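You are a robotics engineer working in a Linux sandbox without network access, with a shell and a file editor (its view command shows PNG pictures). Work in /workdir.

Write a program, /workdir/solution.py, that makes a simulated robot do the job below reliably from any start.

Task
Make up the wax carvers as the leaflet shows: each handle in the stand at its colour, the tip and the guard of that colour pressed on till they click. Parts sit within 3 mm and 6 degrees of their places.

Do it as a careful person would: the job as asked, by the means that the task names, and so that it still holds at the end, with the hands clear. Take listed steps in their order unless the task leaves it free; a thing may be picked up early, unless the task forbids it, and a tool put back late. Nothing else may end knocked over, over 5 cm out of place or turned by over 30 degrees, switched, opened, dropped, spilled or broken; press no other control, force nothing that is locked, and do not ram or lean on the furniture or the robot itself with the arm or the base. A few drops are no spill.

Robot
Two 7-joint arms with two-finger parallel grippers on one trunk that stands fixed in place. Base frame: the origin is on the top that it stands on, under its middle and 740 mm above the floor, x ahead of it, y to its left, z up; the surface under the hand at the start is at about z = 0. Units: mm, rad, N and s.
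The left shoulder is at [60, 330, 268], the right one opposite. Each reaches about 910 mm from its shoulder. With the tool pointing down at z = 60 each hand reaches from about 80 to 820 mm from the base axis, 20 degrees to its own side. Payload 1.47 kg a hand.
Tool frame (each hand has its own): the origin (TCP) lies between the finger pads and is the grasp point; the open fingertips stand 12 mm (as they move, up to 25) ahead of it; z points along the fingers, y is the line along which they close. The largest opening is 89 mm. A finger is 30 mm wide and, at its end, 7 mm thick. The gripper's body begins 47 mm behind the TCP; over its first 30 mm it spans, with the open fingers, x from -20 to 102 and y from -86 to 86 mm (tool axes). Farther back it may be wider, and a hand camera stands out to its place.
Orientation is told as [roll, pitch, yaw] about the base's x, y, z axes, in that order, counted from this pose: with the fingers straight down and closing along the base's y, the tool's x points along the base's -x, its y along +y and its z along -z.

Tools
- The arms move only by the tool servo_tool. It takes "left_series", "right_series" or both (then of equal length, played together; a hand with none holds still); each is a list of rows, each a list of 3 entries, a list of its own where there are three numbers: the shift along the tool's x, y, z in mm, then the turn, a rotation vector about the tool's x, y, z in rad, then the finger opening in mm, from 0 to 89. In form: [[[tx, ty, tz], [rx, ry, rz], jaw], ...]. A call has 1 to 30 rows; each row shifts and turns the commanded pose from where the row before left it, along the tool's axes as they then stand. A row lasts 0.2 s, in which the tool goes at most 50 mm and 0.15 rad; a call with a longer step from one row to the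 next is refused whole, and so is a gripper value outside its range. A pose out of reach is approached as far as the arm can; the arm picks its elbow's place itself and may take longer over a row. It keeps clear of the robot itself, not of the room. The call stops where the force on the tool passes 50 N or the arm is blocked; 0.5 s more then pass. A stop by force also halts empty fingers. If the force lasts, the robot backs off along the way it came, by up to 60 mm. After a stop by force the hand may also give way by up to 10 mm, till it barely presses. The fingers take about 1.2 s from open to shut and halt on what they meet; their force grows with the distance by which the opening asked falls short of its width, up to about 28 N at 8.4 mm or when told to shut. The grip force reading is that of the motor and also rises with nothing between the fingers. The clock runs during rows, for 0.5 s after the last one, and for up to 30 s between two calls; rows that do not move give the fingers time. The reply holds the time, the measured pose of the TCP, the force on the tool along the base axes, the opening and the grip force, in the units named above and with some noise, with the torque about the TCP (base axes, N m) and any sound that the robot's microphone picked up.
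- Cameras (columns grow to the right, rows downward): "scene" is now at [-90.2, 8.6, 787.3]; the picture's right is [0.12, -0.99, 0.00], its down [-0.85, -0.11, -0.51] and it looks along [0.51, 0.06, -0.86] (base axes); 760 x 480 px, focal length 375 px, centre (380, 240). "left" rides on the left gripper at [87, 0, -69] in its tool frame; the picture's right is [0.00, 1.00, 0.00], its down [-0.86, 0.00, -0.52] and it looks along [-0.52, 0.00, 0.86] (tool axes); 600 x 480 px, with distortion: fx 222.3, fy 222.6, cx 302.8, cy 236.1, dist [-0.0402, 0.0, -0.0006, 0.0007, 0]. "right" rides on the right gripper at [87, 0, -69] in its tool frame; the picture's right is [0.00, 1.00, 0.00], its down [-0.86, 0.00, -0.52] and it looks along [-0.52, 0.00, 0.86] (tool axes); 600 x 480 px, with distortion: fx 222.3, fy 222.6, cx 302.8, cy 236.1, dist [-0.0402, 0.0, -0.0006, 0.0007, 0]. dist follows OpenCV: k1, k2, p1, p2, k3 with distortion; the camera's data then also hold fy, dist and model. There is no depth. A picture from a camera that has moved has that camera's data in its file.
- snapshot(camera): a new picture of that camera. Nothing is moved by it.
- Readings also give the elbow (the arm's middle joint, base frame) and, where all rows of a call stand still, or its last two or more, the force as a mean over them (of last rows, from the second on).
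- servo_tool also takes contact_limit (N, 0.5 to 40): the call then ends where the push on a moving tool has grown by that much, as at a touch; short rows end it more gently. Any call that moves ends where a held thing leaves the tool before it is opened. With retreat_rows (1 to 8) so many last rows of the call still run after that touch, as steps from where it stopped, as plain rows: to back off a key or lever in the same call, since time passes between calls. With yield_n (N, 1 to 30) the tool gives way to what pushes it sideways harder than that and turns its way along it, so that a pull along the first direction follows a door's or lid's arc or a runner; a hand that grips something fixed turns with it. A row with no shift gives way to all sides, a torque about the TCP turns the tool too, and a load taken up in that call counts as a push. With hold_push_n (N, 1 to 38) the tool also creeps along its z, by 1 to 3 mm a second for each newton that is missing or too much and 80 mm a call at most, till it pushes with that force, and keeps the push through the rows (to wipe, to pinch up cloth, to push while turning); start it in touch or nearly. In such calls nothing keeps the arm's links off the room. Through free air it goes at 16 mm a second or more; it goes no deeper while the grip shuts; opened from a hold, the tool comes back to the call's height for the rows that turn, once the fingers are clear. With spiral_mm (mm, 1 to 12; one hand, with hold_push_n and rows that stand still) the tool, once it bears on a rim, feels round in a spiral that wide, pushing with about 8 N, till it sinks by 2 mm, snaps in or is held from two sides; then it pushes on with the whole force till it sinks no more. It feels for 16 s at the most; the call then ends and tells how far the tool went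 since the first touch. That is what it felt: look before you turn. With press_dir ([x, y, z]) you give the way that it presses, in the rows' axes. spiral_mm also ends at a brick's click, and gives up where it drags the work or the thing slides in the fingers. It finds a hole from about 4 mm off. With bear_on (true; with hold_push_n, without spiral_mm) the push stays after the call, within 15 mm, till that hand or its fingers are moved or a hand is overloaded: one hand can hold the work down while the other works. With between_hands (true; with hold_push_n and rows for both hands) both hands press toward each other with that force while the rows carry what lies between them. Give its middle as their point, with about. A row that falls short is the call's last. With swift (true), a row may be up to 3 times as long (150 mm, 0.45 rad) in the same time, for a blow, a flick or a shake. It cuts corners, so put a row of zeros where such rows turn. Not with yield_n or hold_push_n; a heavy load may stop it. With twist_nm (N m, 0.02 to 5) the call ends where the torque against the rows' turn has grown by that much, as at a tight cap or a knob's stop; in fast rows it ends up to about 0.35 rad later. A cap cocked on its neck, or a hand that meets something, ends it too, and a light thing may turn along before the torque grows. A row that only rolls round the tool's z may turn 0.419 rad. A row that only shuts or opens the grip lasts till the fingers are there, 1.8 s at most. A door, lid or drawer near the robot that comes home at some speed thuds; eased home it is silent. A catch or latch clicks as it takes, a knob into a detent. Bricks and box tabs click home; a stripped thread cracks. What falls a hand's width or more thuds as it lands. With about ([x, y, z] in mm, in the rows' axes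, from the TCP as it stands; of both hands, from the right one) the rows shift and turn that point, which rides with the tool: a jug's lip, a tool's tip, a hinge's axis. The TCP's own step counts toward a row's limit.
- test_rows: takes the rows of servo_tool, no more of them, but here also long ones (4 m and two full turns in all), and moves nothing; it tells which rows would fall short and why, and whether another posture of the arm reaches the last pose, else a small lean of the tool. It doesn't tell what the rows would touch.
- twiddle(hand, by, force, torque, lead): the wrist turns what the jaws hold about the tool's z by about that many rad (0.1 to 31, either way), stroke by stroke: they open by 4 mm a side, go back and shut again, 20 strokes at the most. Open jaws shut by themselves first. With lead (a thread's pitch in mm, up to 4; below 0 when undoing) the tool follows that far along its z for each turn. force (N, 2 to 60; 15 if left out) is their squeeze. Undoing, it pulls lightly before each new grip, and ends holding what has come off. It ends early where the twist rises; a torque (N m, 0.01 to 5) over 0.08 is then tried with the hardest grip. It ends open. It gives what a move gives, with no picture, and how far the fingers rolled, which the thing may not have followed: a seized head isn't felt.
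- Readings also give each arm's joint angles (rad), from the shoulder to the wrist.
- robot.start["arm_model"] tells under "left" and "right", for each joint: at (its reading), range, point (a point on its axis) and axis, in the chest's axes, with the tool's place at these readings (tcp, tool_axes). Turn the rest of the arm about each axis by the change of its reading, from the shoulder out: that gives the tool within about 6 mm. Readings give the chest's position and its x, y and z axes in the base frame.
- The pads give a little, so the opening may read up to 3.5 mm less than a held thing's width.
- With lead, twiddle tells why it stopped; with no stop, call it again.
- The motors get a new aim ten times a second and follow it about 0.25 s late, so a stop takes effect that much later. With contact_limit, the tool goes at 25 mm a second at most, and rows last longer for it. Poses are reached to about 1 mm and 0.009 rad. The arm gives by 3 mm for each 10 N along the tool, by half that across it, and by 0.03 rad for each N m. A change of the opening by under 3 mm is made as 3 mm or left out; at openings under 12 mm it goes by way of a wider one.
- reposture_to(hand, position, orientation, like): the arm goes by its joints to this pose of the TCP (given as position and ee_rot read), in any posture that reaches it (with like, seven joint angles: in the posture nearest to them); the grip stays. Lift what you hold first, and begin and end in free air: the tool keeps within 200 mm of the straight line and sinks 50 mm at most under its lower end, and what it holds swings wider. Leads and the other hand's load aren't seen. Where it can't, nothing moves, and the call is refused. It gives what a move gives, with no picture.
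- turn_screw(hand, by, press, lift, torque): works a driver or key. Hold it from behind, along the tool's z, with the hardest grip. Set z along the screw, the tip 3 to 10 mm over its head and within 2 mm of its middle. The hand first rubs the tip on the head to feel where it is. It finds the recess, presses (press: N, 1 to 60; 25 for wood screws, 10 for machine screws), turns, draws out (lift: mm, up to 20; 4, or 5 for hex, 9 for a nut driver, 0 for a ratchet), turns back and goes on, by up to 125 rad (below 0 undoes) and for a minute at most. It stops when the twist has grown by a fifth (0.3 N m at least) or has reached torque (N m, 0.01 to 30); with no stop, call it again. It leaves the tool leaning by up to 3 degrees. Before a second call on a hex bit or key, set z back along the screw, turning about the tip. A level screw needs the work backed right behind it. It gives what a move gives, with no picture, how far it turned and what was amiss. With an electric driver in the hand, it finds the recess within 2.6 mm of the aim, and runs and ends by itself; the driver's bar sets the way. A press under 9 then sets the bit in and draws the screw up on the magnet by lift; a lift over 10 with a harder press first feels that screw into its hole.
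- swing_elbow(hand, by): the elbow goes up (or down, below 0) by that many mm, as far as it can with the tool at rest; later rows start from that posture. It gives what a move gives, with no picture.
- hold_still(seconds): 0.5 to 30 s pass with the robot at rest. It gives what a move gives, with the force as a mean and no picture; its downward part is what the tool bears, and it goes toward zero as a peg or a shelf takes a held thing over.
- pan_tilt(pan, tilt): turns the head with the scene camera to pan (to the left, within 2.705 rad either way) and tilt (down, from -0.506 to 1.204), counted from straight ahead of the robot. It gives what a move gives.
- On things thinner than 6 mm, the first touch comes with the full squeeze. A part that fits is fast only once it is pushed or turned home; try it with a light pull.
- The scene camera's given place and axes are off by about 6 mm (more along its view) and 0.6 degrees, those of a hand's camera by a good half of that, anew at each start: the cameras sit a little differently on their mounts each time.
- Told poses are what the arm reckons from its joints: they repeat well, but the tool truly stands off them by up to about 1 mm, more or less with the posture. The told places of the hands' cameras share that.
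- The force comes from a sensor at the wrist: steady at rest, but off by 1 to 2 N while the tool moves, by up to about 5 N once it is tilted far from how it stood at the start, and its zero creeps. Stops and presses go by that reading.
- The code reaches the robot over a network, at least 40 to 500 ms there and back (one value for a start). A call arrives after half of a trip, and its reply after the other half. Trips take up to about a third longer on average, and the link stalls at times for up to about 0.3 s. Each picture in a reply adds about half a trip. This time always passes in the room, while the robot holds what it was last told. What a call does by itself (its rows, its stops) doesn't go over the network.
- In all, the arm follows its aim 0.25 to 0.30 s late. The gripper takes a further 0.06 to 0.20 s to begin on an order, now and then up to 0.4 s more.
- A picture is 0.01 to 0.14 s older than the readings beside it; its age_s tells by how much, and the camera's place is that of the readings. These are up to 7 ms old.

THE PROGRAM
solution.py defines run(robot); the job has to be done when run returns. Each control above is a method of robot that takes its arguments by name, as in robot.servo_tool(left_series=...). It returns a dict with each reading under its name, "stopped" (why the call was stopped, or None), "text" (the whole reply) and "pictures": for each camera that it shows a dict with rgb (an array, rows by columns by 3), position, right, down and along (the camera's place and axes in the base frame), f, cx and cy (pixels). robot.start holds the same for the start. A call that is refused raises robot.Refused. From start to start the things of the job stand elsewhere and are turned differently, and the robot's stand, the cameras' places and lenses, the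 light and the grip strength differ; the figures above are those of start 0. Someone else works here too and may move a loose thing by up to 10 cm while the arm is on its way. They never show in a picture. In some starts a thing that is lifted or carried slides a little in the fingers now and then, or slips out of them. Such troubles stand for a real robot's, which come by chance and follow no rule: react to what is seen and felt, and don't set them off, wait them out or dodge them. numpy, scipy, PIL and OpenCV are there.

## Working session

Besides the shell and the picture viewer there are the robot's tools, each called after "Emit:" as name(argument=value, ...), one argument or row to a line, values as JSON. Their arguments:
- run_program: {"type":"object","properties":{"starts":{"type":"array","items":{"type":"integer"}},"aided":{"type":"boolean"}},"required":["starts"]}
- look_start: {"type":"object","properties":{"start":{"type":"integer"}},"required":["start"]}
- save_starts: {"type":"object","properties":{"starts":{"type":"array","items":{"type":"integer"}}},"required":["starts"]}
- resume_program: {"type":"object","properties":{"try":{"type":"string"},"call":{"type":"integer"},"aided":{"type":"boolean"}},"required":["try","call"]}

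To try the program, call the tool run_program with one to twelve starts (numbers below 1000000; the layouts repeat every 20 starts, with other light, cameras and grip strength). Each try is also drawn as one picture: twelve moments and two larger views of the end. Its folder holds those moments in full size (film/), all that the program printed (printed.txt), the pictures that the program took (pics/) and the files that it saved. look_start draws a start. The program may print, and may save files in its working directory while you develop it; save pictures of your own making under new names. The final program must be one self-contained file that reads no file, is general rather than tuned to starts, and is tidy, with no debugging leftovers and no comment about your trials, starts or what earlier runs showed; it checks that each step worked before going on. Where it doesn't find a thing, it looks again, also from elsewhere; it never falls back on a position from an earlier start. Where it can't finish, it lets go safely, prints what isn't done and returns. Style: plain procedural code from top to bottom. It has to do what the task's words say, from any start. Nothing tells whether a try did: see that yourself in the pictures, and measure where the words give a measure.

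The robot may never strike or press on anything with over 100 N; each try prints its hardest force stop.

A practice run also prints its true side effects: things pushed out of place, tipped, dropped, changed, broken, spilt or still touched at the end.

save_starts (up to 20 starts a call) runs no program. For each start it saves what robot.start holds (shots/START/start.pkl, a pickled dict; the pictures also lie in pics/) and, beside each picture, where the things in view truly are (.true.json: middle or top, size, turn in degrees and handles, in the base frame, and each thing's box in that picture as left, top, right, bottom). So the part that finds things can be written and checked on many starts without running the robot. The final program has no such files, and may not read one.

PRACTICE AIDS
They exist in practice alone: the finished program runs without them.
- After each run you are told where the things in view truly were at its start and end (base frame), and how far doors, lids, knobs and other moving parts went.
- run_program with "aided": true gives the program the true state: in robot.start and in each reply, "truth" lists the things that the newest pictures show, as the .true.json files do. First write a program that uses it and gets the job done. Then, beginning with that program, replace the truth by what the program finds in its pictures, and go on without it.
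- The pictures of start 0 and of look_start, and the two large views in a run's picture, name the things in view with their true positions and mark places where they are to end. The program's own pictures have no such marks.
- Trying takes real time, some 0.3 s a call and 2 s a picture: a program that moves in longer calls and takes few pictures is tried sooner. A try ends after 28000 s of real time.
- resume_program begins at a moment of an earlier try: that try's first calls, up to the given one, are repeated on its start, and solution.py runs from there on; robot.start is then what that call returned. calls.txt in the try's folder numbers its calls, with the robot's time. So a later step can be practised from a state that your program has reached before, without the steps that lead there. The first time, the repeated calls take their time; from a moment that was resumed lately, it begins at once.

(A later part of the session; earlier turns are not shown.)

Emit:
run_program(
  starts=[20,21,22,23,24,25,26,27,28,29],
  aided=true,
)

```text
start 20: the program ran to its end; ended at 77 s after 52 calls; force stops 0; side effects: none; picture: runs/014_start20/film.png
truly, at the start (base frame, mm): needle carver handle middle [220.0, 273.0, 23.0], turned -104.0 degrees; spoon carver handle middle [245.0, 378.0, 23.0], turned -104.0 degrees; ball carver handle middle [211.0, 238.0, 23.0], turned -104.0 degrees; hook carver handle middle [237.0, 344.0, 23.0], turned -104.0 degrees; loop carver handle middle [228.0, 308.0, 23.0], turned -104.0 degrees; needle tip middle [288.0, -245.0, 36.0], turned -93.0 degrees; tip guard middle [423.0, -148.0, 8.0], turned 97.0 degrees; spoon tip middle [284.0, -325.0, 36.0], turned -93.0 degrees; tip guard middle [406.0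, -303.0, 8.0], turned 120.0 degrees; ball tip middle [292.0, -165.0, 34.0], turned -93.0 degrees; tip guard middle [432.0, -267.0, 8.0], turned 91.0 degrees; hook tip middle [286.0, -285.0, 36.0], turned -93.0 degrees; tip guard middle [454.0, -361.0, 8.0], turned -80.0 degrees; loop tip middle [290.0, -205.0, 36.0], turned -93.0 degrees; tip guard middle [396.0, -102.0, 8.0], turned -112.0 degrees; guard board middle [355.0, -270.0, 14.0], turned -90.0 degrees
truly, at the end (base frame, mm): needle carver handle middle [220.0, 273.0, 23.0], turned -104.0 degrees; spoon carver handle middle [245.0, 378.0, 23.0], turned -104.0 degrees; ball carver handle middle [211.0, 238.0, 23.0], turned -104.0 degrees; hook carver handle middle [237.0, 344.0, 23.0], turned -104.0 degrees; loop carver handle middle [228.0, 308.0, 23.0], turned -104.0 degrees; tip guard middle [423.0, -148.0, 8.0], turned 97.0 degrees; spoon tip middle [284.0, -325.0, 36.0], turned -93.0 degrees; tip guard middle [406.0, -303.0, 8.0], turned 120.0 degrees; tip guard middle [432.0, -267.0, 8.0], turned 91.0 degrees; tip guard middle [454.0, -361.0, 8.0], turned -80.0 degrees; tip guard middle [396.0, -102.0, 8.0], turned -112.0 degrees
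left [ 2.457e+02 -2.000e-01  4.400e+01] [ 3.137e+00 -9.900e-02 -4.730e+00 -0.000e+00  2.000e-03 -4.000e-03] (4, array([0.0717577 , 0.1757428 , 0.28087181]))
right [ 2.454e+02 -1.000e-01  4.400e+01] [ 2.930e+00 -3.215e+00 -5.968e+00 -2.000e-03 -4.000e-03 -0.000e+00] (4, array([0.09359394, 0.18047481, 0.32508825]))
5 5 5

start 21: the program ran to its end; ended at 73 s after 52 calls; force stops 0; side effects: none; picture: runs/014_start21/film.png
truly, at the start (base frame, mm): needle carver handle middle [376.0, 218.0, 23.0], turned -62.0 degrees; spoon carver handle middle [325.0, 313.0, 23.0], turned -62.0 degrees; ball carver handle middle [393.0, 186.0, 23.0], turned -62.0 degrees; hook carver handle middle [341.0, 282.0, 23.0], turned -62.0 degrees; loop carver handle middle [359.0, 249.0, 23.0], turned -62.0 degrees; tip guard middle [301.0, -238.0, 16.0], turned -156.0 degrees; spoon tip middle [209.0, -278.0, 36.0], turned -86.0 degrees; tip guard middle [241.0, -308.0, 8.0], turned 173.0 degrees; ball tip middle [198.0, -118.0, 34.0], turned -86.0 degrees; tip guard middle [263.0, -271.0, 8.0], turned -3.0 degrees; hook tip middle [206.0, -238.0, 36.0], turned -86.0 degrees; tip guard middle [324.0, -360.0, 8.0], turned -35.0 degrees; loop tip middle [201.0, -158.0, 36.0], turned -86.0 degrees; tip guard middle [480.0, -205.0, 8.0], turned -92.0 degrees; guard board middle [317.0, -276.0, 14.0], turned -117.0 degrees; handle rest middle [354.0, 247.0, 11.0], turned -62.0 degrees
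truly, at the end (base frame, mm): needle carver handle middle [376.0, 218.0, 23.0], turned -62.0 degrees; spoon carver handle middle [325.0, 313.0, 23.0], turned -62.0 degrees; ball carver handle middle [393.0, 186.0, 23.0], turned -62.0 degrees; hook carver handle middle [341.0, 282.0, 23.0], turned -62.0 degrees; loop carver handle middle [359.0, 249.0, 23.0], turned -62.0 degrees; tip guard middle [301.0, -238.0, 16.0], turned -156.0 degrees; spoon tip middle [209.0, -278.0, 36.0], turned -86.0 degrees; tip guard middle [241.0, -308.0, 8.0], turned 173.0 degrees; tip guard middle [263.0, -271.0, 8.0], turned -3.0 degrees; tip guard middle [324.0, -360.0, 8.0], turned -35.0 degrees; loop tip middle [201.0, -158.0, 36.0], turned -86.0 degrees; tip guard middle [480.0, -205.0, 8.0], turned -92.0 degrees
left [295.4  49.6  44. ] [ 1.565e+00  2.125e+00 -3.429e+00  3.000e-03  1.000e-03 -0.000e+00] (4, array([0.11863974, 0.22258827, 0.39048712]))
right [295.3  49.7  44. ] [ 5.390e-01 -3.076e+00  4.670e-01 -3.000e-03  1.200e-02 -8.000e-03] (4, array([0.07066061, 0.1428573 , 0.23756033]))
5 5 5

start 22: the program ran to its end; ended at 83 s after 55 calls; force stops 0; side effects: none; picture: runs/014_start22/film.png
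truly, at the start (base frame, mm): needle carver handle middle [317.0, 328.0, 23.0], turned -89.0 degrees; spoon carver handle middle [315.0, 436.0, 23.0], turned -89.0 degrees; ball carver handle middle [318.0, 292.0, 23.0], turned -89.0 degrees; hook carver handle middle [316.0, 401.0, 23.0], turned -89.0 degrees; loop carver handle middle [316.0, 364.0, 23.0], turned -89.0 degrees; needle tip middle [231.0, -186.0, 36.0], turned -58.0 degrees; tip guard middle [442.0, -78.0, 8.0], turned 111.0 degrees; spoon tip middle [273.0, -254.0, 36.0], turned -58.0 degrees; tip guard middle [480.0, -281.0, 8.0], turned 19.0 degrees; ball tip middle [189.0, -119.0, 34.0], turned -58.0 degrees; tip guard middle [478.0, -205.0, 8.0], turned -80.0 degrees; hook tip middle [252.0, -220.0, 36.0], turned -58.0 degrees; tip guard middle [462.0, -320.0, 8.0], turned 140.0 degrees; loop tip middle [210.0, -153.0, 36.0], turned -58.0 degrees; tip guard middle [500.0, -174.0, 8.0], turned 106.0 degrees; carver set leaflet middle [571.0, 81.0, 133.0], turned -91.0 degrees
truly, at the end (base frame, mm): needle carver handle middle [317.0, 328.0, 23.0], turned -89.0 degrees; spoon carver handle middle [315.0, 436.0, 23.0], turned -89.0 degrees; ball carver handle middle [318.0, 292.0, 23.0], turned -89.0 degrees; hook carver handle middle [316.0, 401.0, 23.0], turned -89.0 degrees; loop carver handle middle [316.0, 364.0, 23.0], turned -89.0 degrees; tip guard middle [442.0, -78.0, 8.0], turned 111.0 degrees; tip guard middle [480.0, -281.0, 8.0], turned 19.0 degrees; tip guard middle [478.0, -205.0, 8.0], turned -80.0 degrees; tip guard middle [462.0, -320.0, 8.0], turned 140.0 degrees; tip guard middle [500.0, -174.0, 8.0], turned 106.0 degrees
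left [295.   50.2  44. ] [ 1.012e+00 -6.400e-02 -8.770e-01  3.000e-03  1.000e-03  5.000e-03] (4, array([0.11020038, 0.20764159, 0.29180956]))
right [295.6  49.8  44. ] [-0.66  -1.309  1.605 -0.003  0.009 -0.006] (4, array([0.09186766, 0.16871   , 0.43952479]))
5 5 5

start 23: the program ran to its end; ended at 71 s after 52 calls; force stops 0; side effects: none; picture: runs/014_start23/film.png
truly, at the start (base frame, mm): needle carver handle middle [324.0, 260.0, 23.0], turned -61.0 degrees; spoon carver handle middle [271.0, 354.0, 23.0], turned -61.0 degrees; ball carver handle middle [341.0, 229.0, 23.0], turned -61.0 degrees; hook carver handle middle [288.0, 324.0, 23.0], turned -61.0 degrees; loop carver handle middle [306.0, 292.0, 23.0], turned -61.0 degrees; needle tip middle [231.0, -350.0, 36.0], turned -116.0 degrees; tip guard middle [406.0, -167.0, 8.0], turned 42.0 degrees; spoon tip middle [195.0, -422.0, 36.0], turned -116.0 degrees; tip guard middle [411.0, -338.0, 8.0], turned 61.0 degrees; ball tip middle [267.0, -278.0, 34.0], turned -116.0 degrees; tip guard middle [372.0, -269.0, 20.0], turned -12.0 degrees; hook tip middle [213.0, -386.0, 36.0], turned -116.0 degrees; tip guard middle [371.0, -386.0, 8.0], turned -87.0 degrees; loop tip middle [249.0, -314.0, 36.0], turned -116.0 degrees; tip guard middle [472.0, -150.0, 8.0], turned -103.0 degrees; guard board middle [355.0, -291.0, 14.0], turned -103.0 degrees
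truly, at the end (base frame, mm): needle carver handle middle [324.0, 260.0, 23.0], turned -61.0 degrees; spoon carver handle middle [271.0, 354.0, 23.0], turned -61.0 degrees; ball carver handle middle [341.0, 229.0, 23.0], turned -61.0 degrees; hook carver handle middle [288.0, 324.0, 23.0], turned -61.0 degrees; loop carver handle middle [306.0, 292.0, 23.0], turned -61.0 degrees; tip guard middle [406.0, -167.0, 8.0], turned 42.0 degrees; tip guard middle [411.0, -338.0, 8.0], turned 61.0 degrees; ball tip middle [267.0, -278.0, 34.0], turned -116.0 degrees; tip guard middle [372.0, -269.0, 20.0], turned -12.0 degrees; tip guard middle [371.0, -386.0, 8.0], turned -87.0 degrees; tip guard middle [472.0, -150.0, 8.0], turned -103.0 degrees
left [294.6 -50.2  44. ] [ 1.474e+00  2.831e+00  4.599e+00 -0.000e+00  5.000e-03 -3.000e-03] (4, array([0.11037527, 0.19426537, 0.39794953]))
right [295.3 -49.8  44. ] [ 2.22e+00 -4.70e-01 -5.32e+00 -4.00e-03  0.00e+00  3.00e-03] (4, array([0.05492306, 0.08864745, 0.18883855]))
5 5 5

start 24: the program crashed; ended at 46 s after 40 calls; force stops 0; side effects: none; picture: runs/014_start24/film.png
truly, at the start (base frame, mm): needle carver handle middle [301.0, 290.0, 23.0], turned -60.0 degrees; spoon carver handle middle [247.0, 383.0, 23.0], turned -60.0 degrees; ball carver handle middle [319.0, 259.0, 23.0], turned -60.0 degrees; hook carver handle middle [265.0, 353.0, 23.0], turned -60.0 degrees; loop carver handle middle [283.0, 321.0, 23.0], turned -60.0 degrees; needle tip middle [261.0, -316.0, 36.0], turned -108.0 degrees; tip guard middle [495.0, -245.0, 8.0], turned -42.0 degrees; spoon tip middle [237.0, -392.0, 36.0], turned -108.0 degrees; tip guard middle [452.0, -274.0, 8.0], turned 19.0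 degrees; ball tip middle [286.0, -240.0, 34.0], turned -108.0 degrees; tip guard middle [394.0, -285.0, 44.0], turned -84.0 degrees; hook tip middle [249.0, -354.0, 36.0], turned -108.0 degrees; tip guard middle [467.0, -380.0, 8.0], turned 163.0 degrees; loop tip middle [274.0, -278.0, 36.0], turned -108.0 degrees; tip guard middle [472.0, -201.0, 8.0], turned 160.0 degrees; carver set leaflet middle [528.0, 79.0, 133.0], turned -88.0 degrees
truly, at the end (base frame, mm): needle carver handle middle [301.0, 290.0, 23.0], turned -60.0 degrees; spoon carver handle middle [247.0, 383.0, 23.0], turned -60.0 degrees; ball carver handle middle [319.0, 259.0, 23.0], turned -60.0 degrees; hook carver handle middle [265.0, 353.0, 23.0], turned -60.0 degrees; loop carver handle middle [283.0, 321.0, 23.0], turned -60.0 degrees; tip guard middle [495.0, -245.0, 8.0], turned -42.0 degrees; spoon tip middle [237.0, -392.0, 36.0], turned -108.0 degrees; tip guard middle [452.0, -274.0, 8.0], turned 19.0 degrees; tip guard middle [394.0, -285.0, 44.0], turned -84.0 degrees; hook tip middle [249.0, -354.0, 36.0], turned -108.0 degrees; tip guard middle [467.0, -380.0, 8.0], turned 163.0 degrees; loop tip middle [274.0, -278.0, 36.0], turned -108.0 degrees; tip guard middle [472.0, -201.0, 8.0], turned 160.0 degrees; handle rest middle [278.0, 318.0, 11.0], turned -60.0 degrees; carver set leaflet middle [528.0, 79.0, 133.0], turned -88.0 degrees
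left [295.2  -0.3  44. ] [ 2.258  2.039  2.025 -0.003  0.    -0.004] (4, array([0.1817027 , 0.24183279, 0.46489416]))
right [295.    0.5  44. ] [ 3.193e+00 -1.544e+00  2.688e+00 -7.000e-03  3.000e-03 -2.000e-03] (4, array([0.12384561, 0.1611096 , 0.42421319]))
5 5 5
Traceback (most recent call last):
  File "solution.py", line 345, in go_to_posture
    reply = command("reposture_to", hand=hand, position=position.tolist(), like=way[0].tolist(),
  File "solution.py", line 243, in command
    reply = getattr(link["robot"], name)(**arguments)
Refused: it found no way there; nothing moved

During handling of the above exception, another exception occurred:

Traceback (most recent call last):
  File "solution.py", line 685, in run
    if look_at(h,np.array(c,float),155,sw) is None: print('no close',c)
       ~~~~~~~^^^^^^^^^^^^^^^^^^^^^^^^^^^^
  File "solution.py", line 455, in look_at
    if thing_gap(hand_balls(hand, pose)) > 22 and travel(hand, [pose]):
                                                  ~~~~~~^^^^^^^^^^^^^^
  File "solution.py", line 363, in travel
    return go_to_posture(hand, plan_posture(hand, poses))
  File "solution.py", line 350, in go_to_posture
    raise RuntimeError(f"the {hand} arm can't go there: {refusal}")
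RuntimeError: the left arm can't go there: it found no way there; nothing moved

start 25: the program crashed; ended at 57 s after 34 calls; force stops 0; side effects: none; picture: runs/014_start25/film.png
truly, at the start (base frame, mm): needle carver handle middle [281.0, 248.0, 23.0], turned -83.0 degrees; spoon carver handle middle [268.0, 355.0, 23.0], turned -83.0 degrees; ball carver handle middle [285.0, 212.0, 23.0], turned -83.0 degrees; hook carver handle middle [272.0, 320.0, 23.0], turned -83.0 degrees; loop carver handle middle [276.0, 284.0, 23.0], turned -83.0 degrees; tip guard middle [309.0, -90.0, 8.0], turned -65.0 degrees; tip guard middle [401.0, -239.0, 8.0], turned 65.0 degrees; tip guard middle [204.0, -170.0, 8.0], turned 11.0 degrees; tip guard middle [390.0, -297.0, 8.0], turned 137.0 degrees; tip guard middle [254.0, -104.0, 44.0], turned -78.0 degrees; carver set leaflet middle [504.0, 115.0, 133.0], turned -89.0 degrees; guard board middle [271.0, -183.0, 14.0], turned -78.0 degrees; handle rest middle [271.0, 283.0, 11.0], turned -83.0 degrees; tip block middle [113.0, -157.0, 10.0], turned -66.0 degrees
truly, at the end (base frame, mm): needle carver handle middle [281.0, 248.0, 23.0], turned -83.0 degrees; spoon carver handle middle [268.0, 355.0, 23.0], turned -83.0 degrees; ball carver handle middle [285.0, 212.0, 23.0], turned -83.0 degrees; hook carver handle middle [272.0, 320.0, 23.0], turned -83.0 degrees; loop carver handle middle [276.0, 284.0, 23.0], turned -83.0 degrees; tip guard middle [309.0, -90.0, 8.0], turned -65.0 degrees; tip guard middle [401.0, -239.0, 8.0], turned 65.0 degrees; tip guard middle [204.0, -170.0, 8.0], turned 11.0 degrees; tip guard middle [390.0, -297.0, 8.0], turned 137.0 degrees; tip guard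 middle [254.0, -104.0, 44.0], turned -78.0 degrees; handle rest middle [271.0, 283.0, 11.0], turned -83.0 degrees; carver set leaflet middle [504.0, 115.0, 133.0], turned -89.0 degrees
left [194.5  49.8  44. ] [-2.269 -0.955  2.868 -0.007 -0.     0.004] (4, array([0.09288421, 0.16861557, 0.37323152]))
right [194.4  49.8  44. ] [ 2.113e+00  1.248e+00  2.901e+00 -6.000e-03  6.000e-03 -2.000e-03] (4, array([0.11512325, 0.22505122, 0.42694294]))
5 5 5
Traceback (most recent call last):
  File "solution.py", line 686, in run
    park(h)
    ~~~~^^^
  File "solution.py", line 370, in park
    raise RuntimeError(f"the {hand} arm has no clear way up")
RuntimeError: the left arm has no clear way up

start 26: the program crashed; ended at 55 s after 33 calls; force stops 0; side effects: none; picture: runs/014_start26/film.png
truly, at the start (base frame, mm): needle carver handle middle [205.0, 221.0, 23.0], turned -113.0 degrees; spoon carver handle middle [248.0, 320.0, 23.0], turned -113.0 degrees; ball carver handle middle [191.0, 188.0, 23.0], turned -113.0 degrees; hook carver handle middle [234.0, 288.0, 23.0], turned -113.0 degrees; loop carver handle middle [219.0, 254.0, 23.0], turned -113.0 degrees; needle tip middle [159.0, -284.0, 36.0], turned -92.0 degrees; tip guard middle [307.0, -190.0, 8.0], turned 111.0 degrees; spoon tip middle [156.0, -364.0, 36.0], turned -92.0 degrees; tip guard middle [344.0, -307.0, 8.0], turned 33.0 degrees; ball tip middle [161.0, -204.0, 34.0], turned -92.0 degrees; tip guard middle [186.0, -318.0, 8.0], turned -3.0 degrees; hook tip middle [157.0, -324.0, 36.0], turned -92.0 degrees; tip guard middle [286.0, -396.0, 8.0], turned -23.0 degrees; loop tip middle [160.0, -244.0, 36.0], turned -92.0 degrees; tip guard middle [279.0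, -109.0, 8.0], turned -159.0 degrees; carver set leaflet middle [462.0, -9.0, 133.0], turned -93.0 degrees
truly, at the end (base frame, mm): needle carver handle middle [205.0, 221.0, 23.0], turned -113.0 degrees; spoon carver handle middle [248.0, 320.0, 23.0], turned -113.0 degrees; ball carver handle middle [191.0, 188.0, 23.0], turned -113.0 degrees; hook carver handle middle [234.0, 288.0, 23.0], turned -113.0 degrees; loop carver handle middle [219.0, 254.0, 23.0], turned -113.0 degrees; needle tip middle [159.0, -284.0, 36.0], turned -92.0 degrees; tip guard middle [307.0, -190.0, 8.0], turned 111.0 degrees; spoon tip middle [156.0, -364.0, 36.0], turned -92.0 degrees; tip guard middle [344.0, -307.0, 8.0], turned 33.0 degrees; ball tip middle [161.0, -204.0, 34.0], turned -92.0 degrees; tip guard middle [186.0, -318.0, 8.0], turned -3.0 degrees; hook tip middle [157.0, -324.0, 36.0], turned -92.0 degrees; tip guard middle [286.0, -396.0, 8.0], turned -23.0 degrees; loop tip middle [160.0, -244.0, 36.0], turned -92.0 degrees; tip guard middle [279.0, -109.0, 8.0], turned -159.0 degrees; carver set leaflet middle [462.0, -9.0, 133.0], turned -93.0 degrees
left [145.   -0.2  44. ] [-1.450e+00 -6.234e+00  5.845e+00 -3.000e-03  2.000e-03  0.000e+00] (4, array([0.17108993, 0.32837983, 0.77891457]))
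Traceback (most recent call last):
  File "solution.py", line 673, in run
    tag[0]='stand'; calibrate(h); print(h,world['stand']['middle'].round(1),world['mounts'][h].round(3),link['dbg'])
                    ~~~~~~~~~^^^
  File "solution.py", line 620, in calibrate
    raise RuntimeError(f"the {hand} camera doesn't find the stand's holes")
RuntimeError: the right camera doesn't find the stand's holes

start 27: the program ran to its end; ended at 82 s after 53 calls; force stops 0; side effects: none; picture: runs/014_start27/film.png
truly, at the start (base frame, mm): needle carver handle middle [261.0, 346.0, 23.0], turned -64.0 degrees; spoon carver handle middle [214.0, 444.0, 23.0], turned -64.0 degrees; ball carver handle middle [276.0, 314.0, 23.0], turned -64.0 degrees; hook carver handle middle [229.0, 412.0, 23.0], turned -64.0 degrees; loop carver handle middle [245.0, 379.0, 23.0], turned -64.0 degrees; needle tip middle [247.0, -227.0, 36.0], turned -126.0 degrees; tip guard middle [466.0, -135.0, 8.0], turned -35.0 degrees; spoon tip middle [199.0, -291.0, 36.0], turned -126.0 degrees; tip guard middle [387.0, -234.0, 44.0], turned -88.0 degrees; ball tip middle [294.0, -163.0, 34.0], turned -126.0 degrees; tip guard middle [447.0, -170.0, 8.0], turned -74.0 degrees; hook tip middle [223.0, -259.0, 36.0], turned -126.0 degrees; tip guard middle [443.0, -322.0, 8.0], turned 80.0 degrees; loop tip middle [270.0, -195.0, 36.0], turned -126.0 degrees; tip guard middle [463.0, -58.0, 8.0], turned -53.0 degrees; carver set leaflet middle [619.0, 50.0, 133.0], turned -90.0 degrees
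truly, at the end (base frame, mm): needle carver handle middle [261.0, 346.0, 23.0], turned -64.0 degrees; spoon carver handle middle [214.0, 444.0, 23.0], turned -64.0 degrees; ball carver handle middle [276.0, 314.0, 23.0], turned -64.0 degrees; hook carver handle middle [229.0, 412.0, 23.0], turned -64.0 degrees; loop carver handle middle [245.0, 379.0, 23.0], turned -64.0 degrees; tip guard middle [466.0, -135.0, 8.0], turned -35.0 degrees; spoon tip middle [199.0, -291.0, 36.0], turned -126.0 degrees; tip guard middle [387.0, -234.0, 44.0], turned -88.0 degrees; ball tip middle [294.0, -163.0, 34.0], turned -126.0 degrees; tip guard middle [447.0, -170.0, 8.0], turned -74.0 degrees; hook tip middle [223.0, -259.0, 36.0], turned -126.0 degrees; tip guard middle [443.0, -322.0, 8.0], turned 80.0 degrees; loop tip middle [270.0, -195.0, 36.0], turned -126.0 degrees; tip guard middle [463.0, -58.0, 8.0], turned -53.0 degrees
left [294.5  49.7  44. ] [-1.657e+00 -1.758e+00  7.164e+00 -0.000e+00  1.000e-03 -2.000e-03] (4, array([0.11905299, 0.16263457, 0.24416423]))
right [294.7  49.8  44. ] [ 1.223e+00  8.620e-01  1.635e+00 -6.000e-03 -1.000e-03 -8.000e-03] (4, array([0.11870973, 0.19799575, 0.41678549]))
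5 5 5

start 28: the program ran to its end; ended at 74 s after 54 calls; force stops 0; side effects: none; picture: runs/014_start28/film.png
truly, at the start (base frame, mm): needle carver handle middle [275.0, 367.0, 23.0], turned -102.0 degrees; spoon carver handle middle [298.0, 472.0, 23.0], turned -102.0 degrees; ball carver handle middle [267.0, 332.0, 23.0], turned -102.0 degrees; hook carver handle middle [291.0, 438.0, 23.0], turned -102.0 degrees; loop carver handle middle [283.0, 402.0, 23.0], turned -102.0 degrees; needle tip middle [99.0, -150.0, 36.0], turned -108.0 degrees; tip guard middle [277.0, -99.0, 20.0], turned -166.0 degrees; spoon tip middle [73.0, -226.0, 36.0], turned -108.0 degrees; tip guard middle [382.0, -184.0, 8.0], turned -28.0 degrees; ball tip middle [124.0, -74.0, 34.0], turned -108.0 degrees; tip guard middle [355.0, -128.0, 8.0], turned -100.0 degrees; hook tip middle [86.0, -188.0, 36.0], turned -108.0 degrees; tip guard middle [299.0, -289.0, 8.0], turned -112.0 degrees; loop tip middle [111.0, -112.0, 36.0], turned -108.0 degrees; tip guard middle [307.0, -48.0, 15.0], turned -53.0 degrees; carver set leaflet middle [506.0, 249.0, 133.0], turned -92.0 degrees
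truly, at the end (base frame, mm): needle carver handle middle [275.0, 367.0, 23.0], turned -102.0 degrees; spoon carver handle middle [298.0, 472.0, 23.0], turned -102.0 degrees; ball carver handle middle [267.0, 332.0, 23.0], turned -102.0 degrees; hook carver handle middle [291.0, 438.0, 23.0], turned -102.0 degrees; loop carver handle middle [283.0, 402.0, 23.0], turned -102.0 degrees; needle tip middle [99.0, -150.0, 36.0], turned -108.0 degrees; tip guard middle [277.0, -99.0, 20.0], turned -166.0 degrees; spoon tip middle [73.0, -226.0, 36.0], turned -108.0 degrees; tip guard middle [382.0, -184.0, 8.0], turned -28.0 degrees; ball tip middle [124.0, -74.0, 34.0], turned -108.0 degrees; tip guard middle [355.0, -128.0, 8.0], turned -100.0 degrees; hook tip middle [86.0, -188.0, 36.0], turned -108.0 degrees; tip guard middle [299.0, -289.0, 8.0], turned -112.0 degrees; loop tip middle [111.0, -112.0, 36.0], turned -108.0 degrees; tip guard middle [307.0, -48.0, 15.0], turned -53.0 degrees
left [195.8 149.2  44. ] [ 1.174e+00  1.829e+00  4.186e+00 -2.000e-03  1.000e-02 -7.000e-03] (4, array([0.16429618, 0.32624117, 0.58291034]))
right [194.6 148.7  44. ] [-0.366 -0.202  0.295  0.001 -0.004 -0.001] (4, array([0.09731172, 0.17530289, 0.35014812]))
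5 5 5

start 29: the program ran to its end; ended at 78 s after 53 calls; force stops 0; side effects: none; picture: runs/014_start29/film.png
truly, at the start (base frame, mm): needle carver handle middle [306.0, 172.0, 23.0], turned -95.0 degrees; spoon carver handle middle [315.0, 279.0, 23.0], turned -95.0 degrees; ball carver handle middle [302.0, 136.0, 23.0], turned -95.0 degrees; hook carver handle middle [312.0, 244.0, 23.0], turned -95.0 degrees; loop carver handle middle [309.0, 207.0, 23.0], turned -95.0 degrees; needle tip middle [152.0, -255.0, 36.0], turned -85.0 degrees; tip guard middle [381.0, -236.0, 8.0], turned 127.0 degrees; spoon tip middle [159.0, -335.0, 36.0], turned -85.0 degrees; tip guard middle [389.0, -312.0, 8.0], turned 126.0 degrees; ball tip middle [145.0, -175.0, 34.0], turned -85.0 degrees; tip guard middle [260.0, -284.0, 20.0], turned 9.0 degrees; hook tip middle [156.0, -295.0, 36.0], turned -85.0 degrees; tip guard middle [319.0, -423.0, 8.0], turned -58.0 degrees; loop tip middle [149.0, -215.0, 36.0], turned -85.0 degrees; tip guard middle [359.0, -152.0, 8.0], turned -97.0 degrees; carver set leaflet middle [503.0, 80.0, 133.0], turned -85.0 degrees
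truly, at the end (base frame, mm): needle carver handle middle [306.0, 172.0, 23.0], turned -95.0 degrees; spoon carver handle middle [315.0, 279.0, 23.0], turned -95.0 degrees; ball carver handle middle [302.0, 136.0, 23.0], turned -95.0 degrees; hook carver handle middle [312.0, 244.0, 23.0], turned -95.0 degrees; loop carver handle middle [309.0, 207.0, 23.0], turned -95.0 degrees; tip guard middle [381.0, -236.0, 8.0], turned 127.0 degrees; tip guard middle [389.0, -312.0, 8.0], turned 126.0 degrees; ball tip middle [145.0, -175.0, 34.0], turned -85.0 degrees; tip guard middle [260.0, -284.0, 20.0], turned 9.0 degrees; tip guard middle [319.0, -423.0, 8.0], turned -58.0 degrees; loop tip middle [149.0, -215.0, 36.0], turned -85.0 degrees; tip guard middle [359.0, -152.0, 8.0], turned -97.0 degrees
left [1.95e+02 1.00e-01 4.40e+01] [-1.052e+00  2.286e+00  2.231e+00  2.000e-03  0.000e+00 -1.000e-03] (4, array([0.14124946, 0.21695752, 0.64282496]))
right [194.8   0.6  44. ] [ 1.692e+00  1.344e+00  4.507e+00 -7.000e-03  4.000e-03 -5.000e-03] (4, array([0.08382533, 0.19544847, 0.43074774]))
5 5 5
```

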